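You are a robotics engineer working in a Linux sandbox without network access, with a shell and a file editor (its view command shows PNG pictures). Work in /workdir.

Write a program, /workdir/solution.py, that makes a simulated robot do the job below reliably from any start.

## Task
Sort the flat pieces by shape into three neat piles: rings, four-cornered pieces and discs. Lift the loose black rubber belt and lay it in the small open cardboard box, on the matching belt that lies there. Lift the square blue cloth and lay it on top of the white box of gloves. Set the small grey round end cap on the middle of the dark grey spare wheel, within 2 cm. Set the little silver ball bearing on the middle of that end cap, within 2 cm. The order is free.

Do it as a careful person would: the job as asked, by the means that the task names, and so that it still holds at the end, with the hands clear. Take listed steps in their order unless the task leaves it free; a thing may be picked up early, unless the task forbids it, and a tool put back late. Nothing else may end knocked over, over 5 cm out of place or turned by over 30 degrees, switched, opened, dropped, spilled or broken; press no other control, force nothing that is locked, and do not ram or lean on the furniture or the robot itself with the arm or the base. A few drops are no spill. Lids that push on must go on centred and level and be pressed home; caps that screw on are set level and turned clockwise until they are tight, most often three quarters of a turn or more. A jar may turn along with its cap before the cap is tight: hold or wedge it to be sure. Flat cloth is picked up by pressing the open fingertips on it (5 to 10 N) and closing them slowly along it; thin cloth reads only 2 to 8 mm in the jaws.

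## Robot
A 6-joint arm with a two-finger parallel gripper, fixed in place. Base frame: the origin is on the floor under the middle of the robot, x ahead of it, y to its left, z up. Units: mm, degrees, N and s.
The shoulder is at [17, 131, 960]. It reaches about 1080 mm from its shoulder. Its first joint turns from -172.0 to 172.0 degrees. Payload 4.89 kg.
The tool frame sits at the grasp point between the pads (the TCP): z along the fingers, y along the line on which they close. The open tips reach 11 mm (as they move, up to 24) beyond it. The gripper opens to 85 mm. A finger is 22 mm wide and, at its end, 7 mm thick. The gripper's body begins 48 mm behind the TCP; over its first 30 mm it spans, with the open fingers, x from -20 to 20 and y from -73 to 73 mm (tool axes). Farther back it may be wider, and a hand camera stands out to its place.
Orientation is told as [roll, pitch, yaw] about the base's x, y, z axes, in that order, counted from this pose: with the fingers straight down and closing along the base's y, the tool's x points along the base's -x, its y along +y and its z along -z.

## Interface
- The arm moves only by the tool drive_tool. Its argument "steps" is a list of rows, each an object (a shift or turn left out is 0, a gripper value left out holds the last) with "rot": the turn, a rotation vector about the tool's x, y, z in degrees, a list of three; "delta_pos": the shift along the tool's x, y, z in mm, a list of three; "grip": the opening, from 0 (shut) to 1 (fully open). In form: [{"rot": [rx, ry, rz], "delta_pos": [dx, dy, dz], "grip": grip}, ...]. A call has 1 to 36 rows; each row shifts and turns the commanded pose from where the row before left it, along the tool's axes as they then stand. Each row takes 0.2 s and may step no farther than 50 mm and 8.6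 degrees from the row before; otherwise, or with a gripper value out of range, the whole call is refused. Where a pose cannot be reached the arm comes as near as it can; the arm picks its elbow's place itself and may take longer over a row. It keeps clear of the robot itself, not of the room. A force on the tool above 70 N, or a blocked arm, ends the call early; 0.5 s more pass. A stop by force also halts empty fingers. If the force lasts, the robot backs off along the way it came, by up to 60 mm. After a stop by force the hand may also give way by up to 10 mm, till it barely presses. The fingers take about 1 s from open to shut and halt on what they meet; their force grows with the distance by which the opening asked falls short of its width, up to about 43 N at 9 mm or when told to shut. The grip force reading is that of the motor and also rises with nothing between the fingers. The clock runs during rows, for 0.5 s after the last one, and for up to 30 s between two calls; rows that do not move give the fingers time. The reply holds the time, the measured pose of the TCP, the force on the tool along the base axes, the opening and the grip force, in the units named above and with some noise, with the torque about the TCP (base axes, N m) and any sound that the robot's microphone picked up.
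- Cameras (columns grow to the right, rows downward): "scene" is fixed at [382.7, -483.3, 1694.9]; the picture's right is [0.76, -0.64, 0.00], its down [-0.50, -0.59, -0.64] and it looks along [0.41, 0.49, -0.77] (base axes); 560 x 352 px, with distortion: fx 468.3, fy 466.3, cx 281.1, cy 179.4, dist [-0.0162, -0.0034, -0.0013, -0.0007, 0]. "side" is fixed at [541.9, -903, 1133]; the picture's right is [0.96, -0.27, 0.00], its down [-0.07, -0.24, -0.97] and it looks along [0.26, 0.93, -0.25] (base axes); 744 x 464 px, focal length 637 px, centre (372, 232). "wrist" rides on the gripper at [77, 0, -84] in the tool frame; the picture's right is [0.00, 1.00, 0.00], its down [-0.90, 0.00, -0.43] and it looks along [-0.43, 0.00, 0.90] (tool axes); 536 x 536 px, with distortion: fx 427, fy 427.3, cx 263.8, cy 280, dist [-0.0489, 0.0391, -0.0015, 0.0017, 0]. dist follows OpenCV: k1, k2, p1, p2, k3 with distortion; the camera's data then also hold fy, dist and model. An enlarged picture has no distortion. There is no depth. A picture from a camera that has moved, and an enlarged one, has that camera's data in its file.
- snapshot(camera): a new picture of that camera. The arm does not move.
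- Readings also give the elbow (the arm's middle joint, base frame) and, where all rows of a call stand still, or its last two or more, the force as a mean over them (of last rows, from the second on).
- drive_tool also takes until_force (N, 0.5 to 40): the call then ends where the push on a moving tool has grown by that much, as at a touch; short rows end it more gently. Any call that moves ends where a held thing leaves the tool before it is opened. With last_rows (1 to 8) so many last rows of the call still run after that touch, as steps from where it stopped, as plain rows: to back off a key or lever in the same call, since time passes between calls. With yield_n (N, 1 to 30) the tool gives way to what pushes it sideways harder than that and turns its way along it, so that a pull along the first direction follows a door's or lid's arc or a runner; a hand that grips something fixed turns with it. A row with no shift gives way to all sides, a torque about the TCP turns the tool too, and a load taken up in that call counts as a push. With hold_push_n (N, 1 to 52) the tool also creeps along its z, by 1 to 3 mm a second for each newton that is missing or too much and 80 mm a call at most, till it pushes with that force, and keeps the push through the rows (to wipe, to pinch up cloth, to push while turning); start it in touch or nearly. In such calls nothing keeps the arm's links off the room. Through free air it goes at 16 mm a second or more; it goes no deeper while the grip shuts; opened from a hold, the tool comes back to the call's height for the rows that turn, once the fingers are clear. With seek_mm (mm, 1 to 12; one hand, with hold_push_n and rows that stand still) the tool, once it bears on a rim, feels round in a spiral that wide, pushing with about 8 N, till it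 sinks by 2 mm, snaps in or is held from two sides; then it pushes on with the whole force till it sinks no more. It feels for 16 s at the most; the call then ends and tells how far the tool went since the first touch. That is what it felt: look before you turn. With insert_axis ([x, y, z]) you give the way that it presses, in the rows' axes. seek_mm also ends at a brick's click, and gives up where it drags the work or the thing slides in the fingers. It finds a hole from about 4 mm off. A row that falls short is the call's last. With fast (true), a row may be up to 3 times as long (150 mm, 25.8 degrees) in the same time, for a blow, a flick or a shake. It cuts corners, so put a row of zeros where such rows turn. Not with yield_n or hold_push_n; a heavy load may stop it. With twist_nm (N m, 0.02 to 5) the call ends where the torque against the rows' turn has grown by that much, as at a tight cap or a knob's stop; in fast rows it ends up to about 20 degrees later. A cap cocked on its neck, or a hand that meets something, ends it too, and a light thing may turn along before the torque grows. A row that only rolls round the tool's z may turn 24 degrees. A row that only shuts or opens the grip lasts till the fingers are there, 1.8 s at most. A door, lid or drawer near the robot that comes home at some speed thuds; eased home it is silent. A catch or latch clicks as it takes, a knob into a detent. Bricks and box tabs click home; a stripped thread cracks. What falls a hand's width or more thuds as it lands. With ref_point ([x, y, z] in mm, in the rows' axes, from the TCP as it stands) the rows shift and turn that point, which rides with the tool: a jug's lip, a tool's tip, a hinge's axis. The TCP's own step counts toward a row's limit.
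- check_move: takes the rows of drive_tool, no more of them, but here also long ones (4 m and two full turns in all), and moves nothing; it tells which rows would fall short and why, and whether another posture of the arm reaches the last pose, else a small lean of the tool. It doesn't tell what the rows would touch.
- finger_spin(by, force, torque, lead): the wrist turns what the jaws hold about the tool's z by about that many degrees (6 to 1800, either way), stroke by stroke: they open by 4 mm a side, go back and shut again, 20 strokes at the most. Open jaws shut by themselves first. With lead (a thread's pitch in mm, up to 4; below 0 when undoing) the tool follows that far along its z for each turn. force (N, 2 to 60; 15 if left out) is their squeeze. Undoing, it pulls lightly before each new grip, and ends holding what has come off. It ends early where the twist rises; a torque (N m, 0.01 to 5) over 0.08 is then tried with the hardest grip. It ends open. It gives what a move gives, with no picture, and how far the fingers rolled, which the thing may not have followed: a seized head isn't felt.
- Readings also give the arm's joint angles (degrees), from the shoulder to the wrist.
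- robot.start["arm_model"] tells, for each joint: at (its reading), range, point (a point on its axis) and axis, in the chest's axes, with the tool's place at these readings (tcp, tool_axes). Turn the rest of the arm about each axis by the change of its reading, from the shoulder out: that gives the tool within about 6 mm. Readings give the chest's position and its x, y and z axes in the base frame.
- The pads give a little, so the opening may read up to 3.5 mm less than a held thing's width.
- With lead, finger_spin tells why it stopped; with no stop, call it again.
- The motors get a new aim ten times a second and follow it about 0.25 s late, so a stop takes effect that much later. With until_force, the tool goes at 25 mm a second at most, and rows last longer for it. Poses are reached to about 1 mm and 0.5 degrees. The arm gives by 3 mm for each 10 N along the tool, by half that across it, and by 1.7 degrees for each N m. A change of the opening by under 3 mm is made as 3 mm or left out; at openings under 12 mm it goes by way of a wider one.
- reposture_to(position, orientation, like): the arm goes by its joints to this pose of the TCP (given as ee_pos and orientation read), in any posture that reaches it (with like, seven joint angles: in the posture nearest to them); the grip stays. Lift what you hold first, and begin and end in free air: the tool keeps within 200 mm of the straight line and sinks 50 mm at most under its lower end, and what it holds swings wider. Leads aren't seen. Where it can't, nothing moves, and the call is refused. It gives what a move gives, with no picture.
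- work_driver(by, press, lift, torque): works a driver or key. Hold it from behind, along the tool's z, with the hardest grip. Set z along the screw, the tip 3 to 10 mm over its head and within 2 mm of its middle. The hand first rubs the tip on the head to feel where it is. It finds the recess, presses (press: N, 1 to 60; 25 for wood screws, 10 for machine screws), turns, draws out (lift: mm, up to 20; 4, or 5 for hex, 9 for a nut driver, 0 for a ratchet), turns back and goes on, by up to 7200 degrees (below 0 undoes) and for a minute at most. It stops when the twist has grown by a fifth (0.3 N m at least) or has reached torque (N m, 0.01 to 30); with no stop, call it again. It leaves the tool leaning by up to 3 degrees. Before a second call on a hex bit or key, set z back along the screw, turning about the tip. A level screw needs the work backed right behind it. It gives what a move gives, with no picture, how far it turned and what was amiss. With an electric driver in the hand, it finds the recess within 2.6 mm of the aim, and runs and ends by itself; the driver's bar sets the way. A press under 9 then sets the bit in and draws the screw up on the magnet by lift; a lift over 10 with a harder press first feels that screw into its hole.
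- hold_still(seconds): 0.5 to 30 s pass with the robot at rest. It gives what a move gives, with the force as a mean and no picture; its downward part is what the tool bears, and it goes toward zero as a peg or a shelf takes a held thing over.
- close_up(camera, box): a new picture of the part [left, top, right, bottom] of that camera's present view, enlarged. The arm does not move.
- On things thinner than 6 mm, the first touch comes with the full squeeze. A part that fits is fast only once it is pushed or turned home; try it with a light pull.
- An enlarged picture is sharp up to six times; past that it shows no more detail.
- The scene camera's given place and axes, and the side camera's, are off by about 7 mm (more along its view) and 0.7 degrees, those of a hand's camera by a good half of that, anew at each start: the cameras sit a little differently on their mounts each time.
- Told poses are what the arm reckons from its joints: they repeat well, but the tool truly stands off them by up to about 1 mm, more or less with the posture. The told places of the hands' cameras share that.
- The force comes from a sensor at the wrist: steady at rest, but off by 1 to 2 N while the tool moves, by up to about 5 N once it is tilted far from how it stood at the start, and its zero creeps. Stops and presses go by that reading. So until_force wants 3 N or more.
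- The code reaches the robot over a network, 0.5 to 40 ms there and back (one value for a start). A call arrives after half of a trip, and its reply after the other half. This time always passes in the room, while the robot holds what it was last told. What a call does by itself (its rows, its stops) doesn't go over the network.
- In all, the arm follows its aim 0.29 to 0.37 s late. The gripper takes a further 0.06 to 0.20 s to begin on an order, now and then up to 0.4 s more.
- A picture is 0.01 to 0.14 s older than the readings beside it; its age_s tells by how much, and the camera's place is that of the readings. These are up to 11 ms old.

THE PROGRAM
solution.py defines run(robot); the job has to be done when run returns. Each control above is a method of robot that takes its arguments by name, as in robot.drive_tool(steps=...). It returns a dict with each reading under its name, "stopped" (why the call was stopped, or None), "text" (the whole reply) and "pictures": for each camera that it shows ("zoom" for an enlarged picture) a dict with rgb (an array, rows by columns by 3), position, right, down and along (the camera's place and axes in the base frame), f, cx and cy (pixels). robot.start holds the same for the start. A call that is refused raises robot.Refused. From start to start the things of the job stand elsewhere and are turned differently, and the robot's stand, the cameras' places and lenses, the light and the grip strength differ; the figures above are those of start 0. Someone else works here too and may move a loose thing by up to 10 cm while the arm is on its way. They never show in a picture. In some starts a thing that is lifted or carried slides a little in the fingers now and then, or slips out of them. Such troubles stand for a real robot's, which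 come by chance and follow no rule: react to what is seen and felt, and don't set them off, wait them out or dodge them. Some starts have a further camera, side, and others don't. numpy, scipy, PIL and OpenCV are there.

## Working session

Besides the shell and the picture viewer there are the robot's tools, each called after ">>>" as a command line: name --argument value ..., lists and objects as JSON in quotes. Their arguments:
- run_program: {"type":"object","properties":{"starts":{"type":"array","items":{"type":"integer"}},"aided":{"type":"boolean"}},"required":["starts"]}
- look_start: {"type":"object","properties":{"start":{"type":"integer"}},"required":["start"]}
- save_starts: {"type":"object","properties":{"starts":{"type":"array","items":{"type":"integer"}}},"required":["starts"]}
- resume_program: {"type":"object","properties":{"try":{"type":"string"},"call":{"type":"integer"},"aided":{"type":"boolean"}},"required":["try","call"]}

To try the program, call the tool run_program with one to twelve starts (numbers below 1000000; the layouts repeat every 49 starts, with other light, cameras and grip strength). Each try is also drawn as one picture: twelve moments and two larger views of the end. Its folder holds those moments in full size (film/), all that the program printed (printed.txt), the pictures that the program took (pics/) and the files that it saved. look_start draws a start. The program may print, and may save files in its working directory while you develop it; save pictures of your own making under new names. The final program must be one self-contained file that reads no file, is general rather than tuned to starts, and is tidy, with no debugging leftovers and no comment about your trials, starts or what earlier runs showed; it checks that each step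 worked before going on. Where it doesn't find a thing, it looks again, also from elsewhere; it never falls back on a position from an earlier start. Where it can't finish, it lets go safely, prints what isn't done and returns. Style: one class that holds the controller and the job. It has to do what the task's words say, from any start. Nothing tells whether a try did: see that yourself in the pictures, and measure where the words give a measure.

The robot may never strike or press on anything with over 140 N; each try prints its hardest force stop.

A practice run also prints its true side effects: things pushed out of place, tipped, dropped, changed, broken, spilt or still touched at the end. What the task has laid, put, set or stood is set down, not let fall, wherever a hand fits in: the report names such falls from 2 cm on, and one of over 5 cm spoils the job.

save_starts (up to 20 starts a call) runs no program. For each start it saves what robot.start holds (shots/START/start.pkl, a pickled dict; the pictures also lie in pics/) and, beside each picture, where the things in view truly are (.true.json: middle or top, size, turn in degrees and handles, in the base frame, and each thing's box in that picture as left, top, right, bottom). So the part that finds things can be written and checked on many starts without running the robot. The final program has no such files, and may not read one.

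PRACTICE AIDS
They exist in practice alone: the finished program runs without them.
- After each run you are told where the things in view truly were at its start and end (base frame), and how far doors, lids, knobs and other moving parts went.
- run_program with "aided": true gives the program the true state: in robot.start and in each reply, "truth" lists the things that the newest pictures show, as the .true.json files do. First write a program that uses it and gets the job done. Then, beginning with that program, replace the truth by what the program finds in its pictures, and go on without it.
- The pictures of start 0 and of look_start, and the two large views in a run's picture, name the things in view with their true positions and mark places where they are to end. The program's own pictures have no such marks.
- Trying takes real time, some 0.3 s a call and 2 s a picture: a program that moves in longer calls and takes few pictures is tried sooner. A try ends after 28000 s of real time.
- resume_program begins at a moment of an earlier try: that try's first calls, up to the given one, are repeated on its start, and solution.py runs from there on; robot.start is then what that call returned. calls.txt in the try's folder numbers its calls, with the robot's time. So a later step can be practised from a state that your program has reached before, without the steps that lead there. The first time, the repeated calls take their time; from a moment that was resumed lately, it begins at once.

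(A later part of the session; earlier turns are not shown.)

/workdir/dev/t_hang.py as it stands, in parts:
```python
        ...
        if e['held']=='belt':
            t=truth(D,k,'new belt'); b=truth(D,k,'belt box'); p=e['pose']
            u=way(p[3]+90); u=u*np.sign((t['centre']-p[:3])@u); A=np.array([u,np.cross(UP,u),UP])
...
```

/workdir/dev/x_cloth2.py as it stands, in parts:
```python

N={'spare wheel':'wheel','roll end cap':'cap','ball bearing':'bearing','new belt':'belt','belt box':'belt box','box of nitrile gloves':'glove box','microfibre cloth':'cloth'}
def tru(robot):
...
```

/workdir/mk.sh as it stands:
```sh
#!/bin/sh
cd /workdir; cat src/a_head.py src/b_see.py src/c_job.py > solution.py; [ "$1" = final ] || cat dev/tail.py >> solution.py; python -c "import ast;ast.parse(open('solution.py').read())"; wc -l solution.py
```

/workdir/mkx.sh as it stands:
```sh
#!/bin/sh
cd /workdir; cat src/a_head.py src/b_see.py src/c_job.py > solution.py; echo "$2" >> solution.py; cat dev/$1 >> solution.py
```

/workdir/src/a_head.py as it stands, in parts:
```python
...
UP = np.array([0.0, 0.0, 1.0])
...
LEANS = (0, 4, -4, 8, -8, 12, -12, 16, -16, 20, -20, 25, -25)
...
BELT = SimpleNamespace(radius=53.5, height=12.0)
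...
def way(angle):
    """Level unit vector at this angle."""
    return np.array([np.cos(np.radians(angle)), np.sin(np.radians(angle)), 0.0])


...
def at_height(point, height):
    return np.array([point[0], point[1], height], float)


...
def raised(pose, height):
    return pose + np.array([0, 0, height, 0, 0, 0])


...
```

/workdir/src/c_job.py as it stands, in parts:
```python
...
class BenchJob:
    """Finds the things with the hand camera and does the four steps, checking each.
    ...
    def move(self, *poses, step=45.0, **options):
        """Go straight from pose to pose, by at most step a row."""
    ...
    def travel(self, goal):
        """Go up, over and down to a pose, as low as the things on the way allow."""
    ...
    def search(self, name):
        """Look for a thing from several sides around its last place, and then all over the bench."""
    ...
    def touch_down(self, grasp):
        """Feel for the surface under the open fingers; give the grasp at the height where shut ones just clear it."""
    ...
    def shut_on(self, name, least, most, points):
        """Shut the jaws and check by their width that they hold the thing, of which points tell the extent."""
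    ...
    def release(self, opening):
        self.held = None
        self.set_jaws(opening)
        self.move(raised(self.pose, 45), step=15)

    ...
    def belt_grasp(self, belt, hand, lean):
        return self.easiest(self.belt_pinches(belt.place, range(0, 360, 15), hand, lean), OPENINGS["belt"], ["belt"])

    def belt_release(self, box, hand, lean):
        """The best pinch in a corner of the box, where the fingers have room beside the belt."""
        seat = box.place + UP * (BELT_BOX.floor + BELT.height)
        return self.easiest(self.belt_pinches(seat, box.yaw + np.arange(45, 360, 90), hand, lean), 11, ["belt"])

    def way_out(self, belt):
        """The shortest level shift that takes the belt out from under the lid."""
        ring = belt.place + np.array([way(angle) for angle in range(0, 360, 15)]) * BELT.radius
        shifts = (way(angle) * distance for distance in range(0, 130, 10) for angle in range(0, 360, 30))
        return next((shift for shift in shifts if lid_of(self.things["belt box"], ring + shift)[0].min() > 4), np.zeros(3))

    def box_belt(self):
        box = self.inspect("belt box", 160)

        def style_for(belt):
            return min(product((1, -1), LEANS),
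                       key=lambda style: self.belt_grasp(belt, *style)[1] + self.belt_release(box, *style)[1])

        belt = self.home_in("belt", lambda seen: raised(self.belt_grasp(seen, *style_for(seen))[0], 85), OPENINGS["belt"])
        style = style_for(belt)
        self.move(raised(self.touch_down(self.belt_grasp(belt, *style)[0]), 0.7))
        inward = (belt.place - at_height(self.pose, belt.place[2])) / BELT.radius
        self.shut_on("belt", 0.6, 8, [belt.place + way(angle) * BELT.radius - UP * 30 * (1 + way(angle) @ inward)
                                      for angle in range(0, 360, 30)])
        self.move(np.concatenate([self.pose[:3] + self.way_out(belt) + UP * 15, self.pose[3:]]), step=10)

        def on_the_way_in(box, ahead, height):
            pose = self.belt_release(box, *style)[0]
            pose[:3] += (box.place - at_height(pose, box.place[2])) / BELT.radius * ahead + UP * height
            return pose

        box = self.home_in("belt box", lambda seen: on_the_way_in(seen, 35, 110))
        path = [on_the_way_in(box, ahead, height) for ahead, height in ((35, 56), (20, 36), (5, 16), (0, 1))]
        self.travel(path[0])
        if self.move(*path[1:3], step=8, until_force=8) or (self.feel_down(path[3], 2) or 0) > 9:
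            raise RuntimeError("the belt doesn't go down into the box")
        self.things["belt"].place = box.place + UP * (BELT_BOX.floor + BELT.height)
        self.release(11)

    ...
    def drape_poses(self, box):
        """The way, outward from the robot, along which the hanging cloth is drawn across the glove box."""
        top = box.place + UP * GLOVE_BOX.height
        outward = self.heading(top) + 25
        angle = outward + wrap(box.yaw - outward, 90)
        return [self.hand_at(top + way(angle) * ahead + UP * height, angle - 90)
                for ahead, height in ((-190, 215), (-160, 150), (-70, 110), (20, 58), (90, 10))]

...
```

View /workdir/v/m1.png

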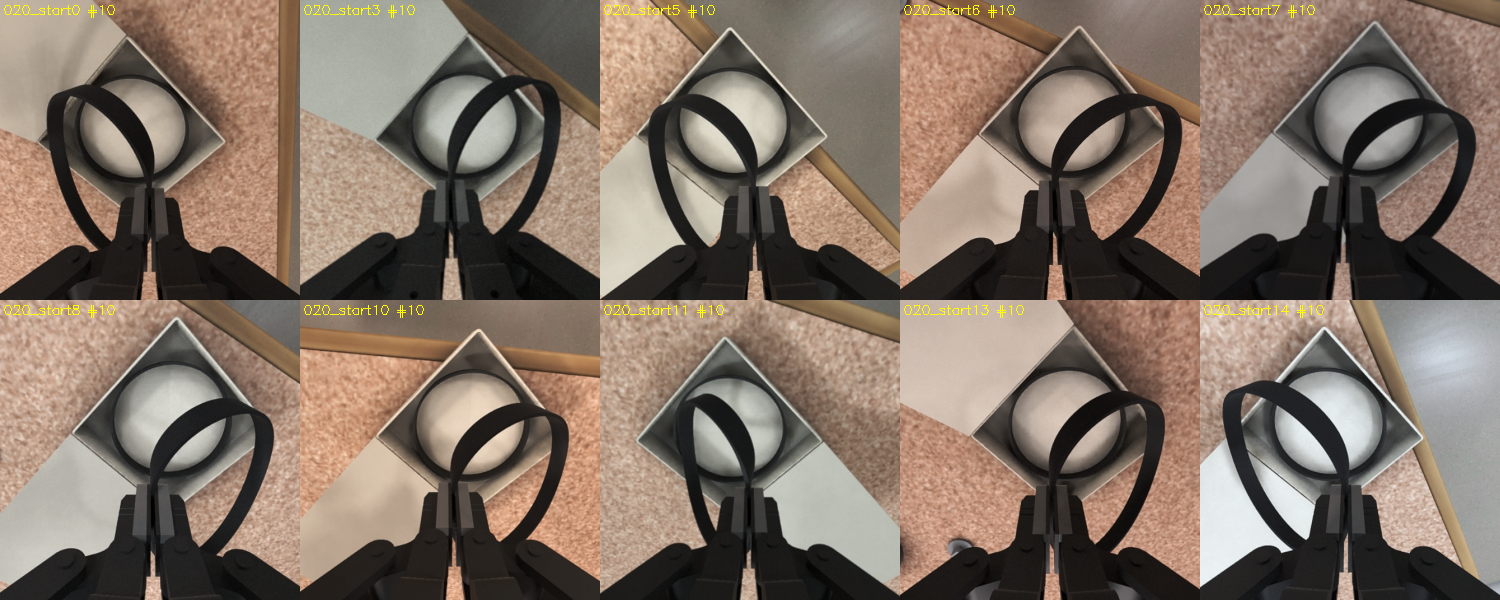

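```bash
cd /workdir && cat > dev/x_belt.py <<'EOF'


N={'spare wheel':'wheel','roll end cap':'cap','ball bearing':'bearing','new belt':'belt','belt box':'belt box','box of nitrile gloves':'glove box','microfibre cloth':'cloth'}
def tru(robot):
    return {o['name']:o for o in robot.snapshot(camera='wrist')['truth']}
def setup(robot):
    job=BenchJob(robot)
    T={o['name']:o for o in robot.start['truth']}
    job.bench=780.; job.mount=np.zeros(6)
    job.things={N[n]:SimpleNamespace(score=1,place=at_height(o['centre'],780),yaw=(o.get('yaw') or 0)+(90 if n=='belt box' else 0)) for n,o in T.items() if n in N}
    return job
def run(robot):
    self=job=setup(robot); rng=np.random.default_rng(1)
    box,belt=job.things['belt box'],job.things['belt']
    style=min(product((1, -1), LEANS), key=lambda style: self.belt_grasp(belt, *style)[1] + self.belt_release(box, *style)[1])
    job.opening=26.
    g=self.belt_grasp(belt,*style)[0]
    job.travel(raised(g,40))
    self.move(raised(self.touch_down(g), 0.7))
    self.shut_on("belt", 0.6, 8, [belt.place-UP*60])
    self.move(np.concatenate([self.pose[:3] + self.way_out(belt) + UP * 15, self.pose[3:]]), step=10)
    seat=self.belt_release(box,*style)[0]; u=(box.place-at_height(seat,780))/BELT.radius; A=np.array([u,np.cross(UP,u),UP])
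    def at(ahead,height,side=0,tilt=0):
        p=seat.copy(); p[:3]+=u*ahead+UP*height+A[1]*side; p[5]+=tilt*np.sign(u@way(p[3]+90)); return p
    def rep():
        t=tru(robot)['new belt']; return t
    self.travel(at(20,110))
    if VARIANT.get('swing'):
        for tilt in (0,15,30,40):
            self.move(at(60,110,40,tilt),step=25); self.move(at(20,110,0,tilt),step=25)
            for k in range(5):
                t=rep(); print('tilt',tilt,'t',k*.5,(A@(t['centre']-self.pose[:3])).round(),((np.array(t['corners'])-self.pose[:3])@A.T).round().astype(int).tolist(),round(t['top_z']-self.pose[2]))
                robot.hold_still(seconds=0.5+k*.13)
    for name,path in VARIANT.get('paths',{}).items():
        out=[]
        for k in range(VARIANT['n']):
            e=np.append(rng.normal(0,1.2,2),[0,rng.normal(0,2),0,0]); d=rng.uniform(0,360)
            self.move(at(20,100),step=25); self.move(at(20+50*way(d)[0],110,50*way(d)[1]),at(path[0][0],110,0,*path[0][3:]),step=25)
            self.move(at(*path[0])+e,step=15)
            self.move(*[at(*p)+e for p in path[1:]],step=5)
            t=rep(); c=A@(t['centre']-box.place)
            out.append('%+.0f,%+.0f,%.0f/%.0f%s'%(*c,t['top_z']-780,'*' if t['top_z']>818 else ''))
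        print(name,' '.join(out))
    self.release(11)
EOF
./mkx.sh x_belt.py "VARIANT=dict(swing=1,n=8,paths=dict(P0=[(35,56),(20,36),(5,16),(0,2)],P1=[(15,80),(15,60),(26,50),(20,36),(5,16),(0,2)],P2=[(22,80),(22,50),(14,30),(3,12),(0,2)],P3=[(12,80),(12,40),(3,12),(0,2)]))"
```

```text
(no output)
```

>>> run_program --starts '[0]' --aided true

```text
start 0: the program ran to its end; ended at 347 s after 218 calls; force stops 0; side effects: none; picture: runs/021_start0/film.png
truly, at the start (base frame, mm): roll end cap middle [744.0, 118.0, 788.0], turned -142.0 degrees; spare wheel middle [847.0, -25.0, 791.0], turned -23.0 degrees; ball bearing middle [720.0, -115.0, 783.0], turned -3.0 degrees; new belt middle [925.0, 350.0, 786.0]; belt box middle [756.0, 337.0, 796.0], turned -148.0 degrees; microfibre cloth middle [732.0, -252.0, 783.0], its own corners [[612.0, -140.0, 783.0], [618.0, -364.0, 784.0], [845.0, -359.0, 783.0], [838.0, -135.0, 784.0]], 100% lying open; box of nitrile gloves middle [986.0, -227.0, 813.0], turned -41.0 degrees; boxed belt middle [756.0, 337.0, 790.0]
truly, at the end (base frame, mm): roll end cap middle [744.0, 118.0, 788.0], turned -142.0 degrees; spare wheel middle [847.0, -25.0, 791.0], turned -23.0 degrees; ball bearing middle [720.0, -115.0, 783.0], turned -3.0 degrees; new belt middle [754.0, 341.0, 804.0]; belt box middle [757.0, 340.0, 796.0], turned -148.0 degrees; microfibre cloth middle [732.0, -252.0, 783.0], its own corners [[612.0, -140.0, 783.0], [618.0, -364.0, 784.0], [845.0, -359.0, 783.0], [838.0, -135.0, 784.0]], 100% lying open; box of nitrile gloves middle [986.0, -227.0, 813.0], turned -41.0 degrees; boxed belt middle [758.0, 338.0, 790.0]; belt box lid middle [819.0, 239.0, 845.0], turned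 to 150.0 degrees (shut 0.0, open 150.0); amber screwdriver middle [1196.0, 364.0, 792.0], turned -104.0 degrees
truly, parts that move: belt box lid turns from 0 (shut) to 150 (open) degrees: 150 at the start, 150 to 150 on the way, 150 at the end; worn bristle barrel turns from 0 (shut) to 360 (open) degrees: -0 at the start, -0 to -0 on the way, -0 at the end; white height cam turns from 0 (shut) to 180 (open) degrees: 0 at the start, 0 to 0 on the way, 0 at the end
tilt 0 t 0.0 [ 40.   5. -22.] [[71, 47, -43], [8, 49, -5], [7, -40, -1], [71, -32, -37]] 13
tilt 0 t 0.5 [ 39.  -8. -23.] [[69, 30, -39], [11, 42, -4], [8, -51, -3], [66, -53, -39]] 13
tilt 0 t 1.0 [ 38.   2. -24.] [[66, 46, -44], [8, 49, -5], [9, -45, -3], [66, -37, -40]] 13
tilt 0 t 1.5 [ 39.   3. -24.] [[67, 45, -42], [10, 48, -5], [10, -45, -3], [67, -38, -39]] 13
tilt 0 t 2.0 [ 39.   3. -23.] [[67, 45, -42], [9, 48, -5], [10, -45, -2], [67, -38, -38]] 13
tilt 15 t 0.0 [ 39.  -2. -16.] [[68, 42, -26], [9, 49, -3], [7, -51, -3], [70, -43, -29]] 12
tilt 15 t 0.5 [ 37.   2. -19.] [[66, 46, -33], [9, 53, -6], [5, -46, -2], [63, -42, -27]] 12
tilt 15 t 1.0 [ 37.  -4. -17.] [[67, 39, -28], [10, 48, -4], [5, -52, -3], [67, -47, -31]] 12
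tilt 15 t 1.5 [ 37.   1. -17.] [[68, 44, -30], [6, 49, -4], [9, -51, -3], [66, -42, -27]] 12
tilt 15 t 2.0 [ 37.  -3. -17.] [[67, 41, -27], [9, 49, -4], [6, -51, -3], [68, -45, -30]] 12
tilt 30 t 0.0 [ 27.  -9. -17.] [[54, 37, -20], [6, 49, -3], [-4, -62, -9], [45, -62, -29]] 11
tilt 30 t 0.5 [ 33.  -7. -12.] [[61, 38, -15], [6, 49, -2], [5, -61, -6], [61, -54, -22]] 11
tilt 30 t 1.0 [ 33.  -7. -12.] [[61, 39, -15], [6, 49, -2], [5, -61, -6], [61, -54, -21]] 11
tilt 30 t 1.5 [ 31.  -6. -14.] [[58, 40, -19], [4, 48, -3], [5, -61, -7], [59, -52, -26]] 11
tilt 30 t 2.0 [ 31.  -3. -14.] [[56, 47, -20], [5, 53, -5], [4, -58, -5], [58, -49, -22]] 11
tilt 40 t 0.0 [ 23.   1. -19.] [[42, 55, -28], [-3, 58, -14], [0, -56, -8], [45, -51, -21]] 9
tilt 40 t 0.5 [ 25.  10. -16.] [[44, 64, -30], [-7, 62, -17], [7, -51, -3], [52, -37, -10]] 10
tilt 40 t 1.0 [ 30.   2. -11.] [[56, 51, -17], [4, 58, -9], [5, -56, -5], [56, -47, -13]] 9
tilt 40 t 1.5 [ 29.  -5. -14.] [[54, 43, -17], [5, 54, -6], [0, -60, -10], [51, -55, -23]] 9
tilt 40 t 2.0 [ 27.   3. -15.] [[49, 53, -24], [-1, 58, -12], [5, -56, -6], [51, -48, -15]] 9
P0 +1,+1,24/30 -2,+3,24/31 +0,+3,29/44* -3,+0,24/31 -0,+1,24/30 +4,-0,29/45* -1,-1,24/31 -3,-2,24/31
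P1 -3,+1,24/31 -3,-2,24/31 -3,-4,24/32 -2,-3,24/31 -4,-2,24/31 -3,+0,24/31 -3,-6,24/32 -2,-5,23/31
P2 -3,-2,24/31 -4,+1,24/31 -3,+1,24/31 -2,-3,24/31 -2,-3,24/31 -2,-3,24/31 -2,+1,24/31 -4,+3,24/31
P3 -3,-4,24/46* -4,-1,24/30 -2,+1,24/31 -3,-4,25/45* -4,+0,27/47* -5,-2,24/46* -2,-1,25/48* -3,+2,24/31
```

```bash
cd /workdir && python - <<'EOF'
s=open('dev/x_belt.py').read()
s=s.replace("""    for name,path in VARIANT.get('paths',{}).items():
        out=[]
""","""    for name,path in VARIANT.get('paths',{}).items():
        out=[]; rng=np.random.default_rng(VARIANT.get('seed',2))
""").replace("rng.normal(0,1.2,2)","rng.normal(0,VARIANT['sd'],2)").replace("""            t=rep(); c=A@(t['centre']-box.place)
""","""            T=tru(robot); t=T['new belt']; now=at_height(T['belt box']['centre'],780) if 'belt box' in T else box.place
            seat[:3]+=now-box.place; box.place=now; c=A@(t['centre']-box.place)
""").replace("""'*' if t['top_z']>818 else ''""","""'*(e%+.0f,%+.0f)'%tuple(A[:2,:2]@e[:2]) if t['top_z']>818 else ''""")
open('dev/x_belt.py','w').write(s)
EOF
./mkx.sh x_belt.py "VARIANT=dict(sd=2.5,n=14,paths=dict(P1=[(15,80),(15,60),(26,50),(20,36),(5,16),(0,2)],P2=[(22,80),(22,50),(14,30),(3,12),(0,2)],Q1=[(18,80),(18,58),(26,46),(22,32),(10,14),(0,2)],Q2=[(20,80),(20,50),(24,30),(18,14),(8,4),(0,2)],Q3=[(24,80),(24,36),(12,16),(0,2)]))"
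```

```text
(no output)
```

>>> run_program --starts '[13]' --aided true

```text
start 13: the program ran to its end; ended at 667 s after 360 calls; force stops 0; side effects: none; picture: runs/022_start13/film.png
truly, at the start (base frame, mm): roll end cap middle [816.0, 361.0, 788.0], turned 101.0 degrees; spare wheel middle [757.0, 245.0, 791.0], turned -110.0 degrees; ball bearing middle [620.0, 239.0, 783.0], turned 15.0 degrees; new belt middle [925.0, 400.0, 786.0]; belt box middle [726.0, 558.0, 796.0], turned 107.0 degrees; microfibre cloth middle [732.0, -202.0, 783.0], its own corners [[612.0, -90.0, 783.0], [618.0, -314.0, 784.0], [845.0, -309.0, 783.0], [838.0, -85.0, 784.0]], 100% lying open; box of nitrile gloves middle [958.0, -97.0, 813.0], turned -113.0 degrees
truly, at the end (base frame, mm): roll end cap middle [816.0, 361.0, 788.0], turned 101.0 degrees; spare wheel middle [757.0, 245.0, 791.0], turned -110.0 degrees; ball bearing middle [620.0, 239.0, 783.0], turned 15.0 degrees; new belt middle [725.0, 559.0, 804.0]; belt box middle [726.0, 558.0, 796.0], turned 107.0 degrees; microfibre cloth middle [732.0, -202.0, 783.0], its own corners [[612.0, -90.0, 783.0], [618.0, -314.0, 784.0], [845.0, -309.0, 783.0], [838.0, -85.0, 784.0]], 100% lying open; box of nitrile gloves middle [958.0, -97.0, 813.0], turned -113.0 degrees; belt box lid middle [613.0, 522.0, 845.0], turned to 150.0 degrees (shut 0.0, open 150.0); boxed belt middle [727.0, 555.0, 790.0]
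truly, parts that move: belt box lid turns from 0 (shut) to 150 (open) degrees: 150 at the start, 149.9 to 150 on the way, 150 at the end; worn bristle barrel turns from 0 (shut) to 360 (open) degrees: -0 at the start, -0 to -0 on the way, -0 at the end; white height cam turns from 0 (shut) to 180 (open) degrees: 0 at the start, 0 to 0 on the way, 0 at the end
P1 -5,-4,24/31 -1,-2,24/31 -4,+0,24/31 -5,-4,24/32 -3,-3,23/31 -3,+1,24/31 -3,+3,23/32 -7,+4,24/31 -2,+2,24/32 -2,+1,24/31 -2,+1,24/31 -3,-3,24/31 -3,+4,23/31 -2,-0,24/31
P2 -3,-4,24/32 +0,-2,24/32 -3,-3,24/31 -5,+2,24/31 -4,+1,24/31 -2,-3,24/31 -3,+3,23/32 -6,+5,24/31 -1,-2,24/31 -2,-3,24/32 -0,-1,24/31 -3,+3,24/31 -4,+5,24/32 -1,+0,24/31
Q1 -4,-2,24/30 -1,-3,24/31 -3,-4,23/31 -3,-3,24/31 -3,-1,24/30 -2,+4,24/32 -1,+4,22/32 -6,-4,23/31 -2,-1,24/31 -2,-0,24/31 -1,+0,24/32 -3,+3,24/31 -2,+4,22/32 -1,+0,24/31
Q2 -4,+0,24/32 -1,-3,24/31 -4,+0,24/31 -3,-4,24/32 -4,-2,24/32 -3,-4,24/32 -1,+4,22/33 -4,-0,24/31 -3,-1,24/32 -4,-2,24/31 -2,-0,24/31 -3,+2,24/32 -3,+3,24/31 -2,+4,24/31
Q3 -4,-2,24/31 +3,-1,24/31 -3,+2,24/32 -5,-1,24/31 -4,+1,24/31 -2,+1,24/31 -1,+5,23/32 -5,+2,24/31 -0,+1,24/32 -1,-0,24/32 +0,-1,24/31 -2,-0,24/31 -1,+5,23/32 +0,+1,24/31
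```

```bash
cd /workdir && cat > dev/t_moved.py <<'EOF'
import sys,glob,re,ast,numpy as np
for a in sys.argv[1:]:
  for d in sorted(glob.glob(f'/workdir/runs/{a}_start*'),key=lambda x:int(x.split('start')[-1])):
    tr=open(d+'/trace.txt').read().splitlines(); last={}; out=[]
    for l in tr:
        if l.startswith('pick_out'):
            for n,v in ast.literal_eval(l[9:l.index(' missing')]).items():
                if n in last and np.hypot(*(np.array(v[0])-last[n])[:2])>15: out.append(f'{n} by {np.hypot(*(np.array(v[0])-last[n])[:2]):.0f} (sweep)')
                last[n]=np.array(v[0])
        m=re.match(r'\s+sight (.*?) (\[.*?\]) yaw \S+ score (\S+)',l)
        if m:
            n,p,s=m.group(1),np.array(eval(m.group(2))),float(m.group(3))
            if s<0.45: out.append(f'{n} unseen {s}'); continue
            if n in last and np.hypot(*(p-last[n])[:2])>15: out.append(f'{n} by {np.hypot(*(p-last[n])[:2]):.0f}')
            last[n]=p
        if l.startswith('!!'): out.append(l[:70])
    picks=[re.search(r'-> \[(.*?)\] w (\S+)',l) for l in tr if 'stopped in row' in l and 'until_force' in l]
    print(d.split('/')[-1],out,' '.join('%.0f'%float(m.group(1).split(',')[2]) for m in picks))
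EOF
python dev/t_moved.py 015 016 020
```

```text
015_start1 ['!! set_bearing the bearing slipped out of the fingers', 'bearing unseen 0.35', 'bearing by 297'] 782 801 780 810 782 794 821 784
016_start2 ["!! set_bearing the bearing doesn't come to rest on the cap"] 780 798 777 807 779 780 779 818 783
016_start4 ['!! lay_cloth the cloth slipped out of the fingers', 'cloth by 24'] 783 801 778 808 780 819 783 794
016_start9 ['bearing unseen 0.15', 'bearing unseen 0.13', 'bearing unseen 0.4', 'bearing unseen 0.21', "!! set_bearing the bearing can't be found", 'bearing unseen 0.14', 'bearing unseen 0.11', 'bearing by 64'] 779 799 777 807 786 778 818 783
016_start12 [] 783 802 777 807 778 818 783
016_start18 [] 783 802 778 808 779 819 783
016_start34 [] 780 798 779 809 780 819 783
020_start0 [] 778 797 776 806 778 817 782
020_start3 [] 779 798 777 808 778 819 783
020_start5 [] 779 798 777 807 778 818 783
020_start6 [] 780 800 778 808 779 818 784
020_start7 [] 779 797 777 809 778 818 783
020_start8 [] 779 798 777 807 778 818 783
020_start10 [] 780 799 777 807 779 819 783
020_start11 [] 779 798 776 806 778 818 783
020_start13 [] 780 777 807 778 818 783
020_start14 [] 780 778 808 780 820 784
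```

```bash
cd /workdir && sed -n '/>> set_bearing/,/>> check_bearing/p' runs/015_start1/trace.txt | cut -c1-190 | head -42; sed -n '/>> lay_cloth/,/>> let_go/p' runs/016_start4/trace.txt | cut -c1-220 | head -12
```

```text
>> set_bearing
    93.2 drive 10  -> [759.2, -63.8, 823.2, 0.2, 7.5, 0.1] w 46.5 F [-0.3, 0.1, 0.2]  
    93.2 picture #16
         sight bearing [759.0, -62.9, 780.5] yaw 0 score 0.94
    94.3 drive 1  -> [759.2, -62.7, 816.7, -0.2, 8.0, 0.1] w 46.5 F [-0.1, -0.2, 0.1]  
    96.2 drive 6 {'until_force': 3.5} -> [758.4, -62.8, 790.1, -0.3, 8.0, 0.1] w 46.5 F [0.0, -0.1, 0.2]  
    98.5 drive 13 {'until_force': 3.5} -> [759.1, -63.2, 782.4, 0.3, 8.0, -0.5] w 46.5 F [-0.2, 0.0, 1.9] stopped in row 9: the force on the tool changed by as much as was asked; the command
    99.4 drive 1  -> [758.8, -63.1, 784.8, -0.1, 8.3, 0.3] w 46.5 F [0.0, 0.2, 0.1]  
   100.9 drive 1  -> [758.8, -63.2, 785.0, -0.1, 8.3, 0.3] w 22.9 F [0.0, 0.2, 0.1]  
   102.0 drive 2  -> [758.5, -63.1, 805.0, -0.1, 8.3, 0.3] w 22.9 F [-0.1, 0.6, -0.1]  
   105.5 drive 14  -> [968.7, 140.1, 847.0, 8.7, 8.2, -0.3] w 0.0 F [0.3, 0.0, 0.3] stopped in row 14: the held thing left the tool; the commanded pose is now the measured one 
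!! set_bearing the bearing slipped out of the fingers
>> let_go
   106.5 drive 1  -> [968.9, 140.1, 847.1, 8.8, 8.2, -0.3] w 12.1 F [-0.3, 0.2, 0.2]  
   107.8 drive 3  -> [968.6, 140.0, 891.5, 8.8, 8.3, -0.3] w 12.1 F [-0.4, 0.5, -0.2]  
>> set_bearing
   109.2 drive 2  -> [968.8, 140.3, 822.9, 15.0, 8.0, 0.2] w 45.9 F [0.0, 0.1, 0.5]  
   109.2 picture #17
         sight bearing [1004.9, 120.2, 780.5] yaw 0 score 0.35
search bearing
   111.3 drive 6  -> [898.2, 129.6, 1010.3, 8.8, 2.0, -0.3] w 84.9 F [-0.4, 0.2, 0.5]  
   111.3 picture #18
         sight bearing [993.7, 118.3, 780.5] yaw 0 score 0.51
   114.3 drive 11  -> [947.3, 37.3, 949.6, 78.8, 18.1, 0.1] w 84.9 F [-0.5, 0.3, -0.5]  
   114.3 picture #19
         sight bearing [981.1, 120.7, 803.5] yaw 0 score 0.66
   119.1 drive 19  -> [981.8, 120.7, 846.2, -45.1, 12.3, -0.0] w 84.9 F [-0.2, 0.2, 0.1]  
   119.1 picture #20
         sight bearing [981.4, 117.0, 803.5] yaw 0 score 0.58
   120.2 drive 1  -> [982.2, 117.2, 840.9, -45.1, 11.6, -0.1] w 84.9 F [-0.6, 0.2, 0.3]  
   122.1 drive 6 {'until_force': 3.5} -> [981.3, 116.8, 813.7, -45.1, 12.3, -0.0] w 84.9 F [0.2, 0.7, 0.2]  
   126.2 drive 20 {'until_force': 3.5} -> [981.4, 116.9, 793.5, -45.1, 12.2, 0.1] w 84.9 F [-1.1, 0.4, 1.6] stopped in row 18: the force on the tool changed by as much as was asked; the comm
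   127.1 drive 1  -> [981.3, 117.1, 806.7, -45.0, 11.9, -0.3] w 84.9 F [-0.5, 0.9, -0.1]  
   129.0 drive 1  -> [981.3, 117.0, 806.5, -45.0, 11.9, -0.3] w 21.1 F [-0.4, 0.8, 0.0]  
   130.1 drive 2  -> [980.9, 116.8, 826.6, -45.0, 11.9, -0.3] w 21.1 F [-0.5, 0.5, 0.0]  
   132.4 drive 8  -> [968.2, 139.5, 846.8, 8.7, 11.9, 0.4] w 21.1 F [-0.3, 0.3, 0.3]  
   132.4 picture #21
         sight wheel [968.2, 140.5, 780.5] yaw 0 score 0.77
   132.4 picture #22
   133.7 drive 2  -> [966.9, 141.5, 835.7, 8.9, 11.9, -0.2] w 21.1 F [-0.2, 0.6, 0.2]  
   134.8 drive 2 {'until_force': 3.5} -> [966.9, 141.3, 829.6, 8.9, 11.9, -0.2] w 21.1 F [0.0, 0.6, -0.1]  
   137.3 drive 9 {'until_force': 3.5} -> [967.1, 141.6, 821.4, 8.7, 12.0, 0.3] w 21.1 F [-0.2, 0.4, 0.9] stopped in row 9: the force on the tool changed by as much as was asked; the commande
>> lay_cloth
   124.3 drive 13  -> [651.0, -132.3, 1062.2, -12.7, -0.4, 0.0] w 85.3 F [-0.1, 0.3, -0.3]  
   124.3 picture #21
         sight cloth [730.7, -150.9, 780.3] yaw 1 score 0.99
   127.0 drive 10  -> [645.2, -72.0, 814.3, 47.2, -0.1, -0.2] w 28.4 F [-0.1, 0.5, -0.1]  
   129.7 drive 12 {'until_force': 5} -> [644.6, -72.0, 782.8, 47.2, -0.0, -0.2] w 28.4 F [-0.3, 0.5, 2.1] stopped in row 11: the force on the tool changed by as much as was asked; the commanded pose now lies on the row's
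   133.9 drive 10 {'hold_push_n': 7} -> [645.1, -72.0, 782.6, 47.4, 0.2, -0.0] w 1.4 F [-0.7, 0.2, 7.5]  
   137.1 drive 13  -> [730.2, -149.4, 1108.6, 47.0, -0.4, -0.1] w 1.4 F [-0.5, 0.4, -0.8]  
   138.8 drive 20  -> [730.9, -125.5, 1120.2, 6.1, -0.1, 3.4] w 0.0 F [0.0, 0.3, -0.3] stopped in row 6: the held thing left the tool; the commanded pose is now the measured one 
!! lay_cloth the cloth slipped out of the fingers
>> let_go
>> lay_cloth
```

```bash
cd /workdir && python - <<'EOF'
s=open('src/c_job.py').read()
s=s.replace("on_the_way_in(seen, 35, 110)","on_the_way_in(seen, 22, 110)").replace("((35, 56), (20, 36), (5, 16), (0, 1))","((22, 80), (22, 40), (12, 18), (1.5, 1))")
s=s.replace("self.move(*path[1:3], step=8, until_force=8)","self.move(*path[1:3], step=5, until_force=8)")
open('src/c_job.py','w').write(s)
EOF
./mk.sh
```

```text
1047 solution.py
```

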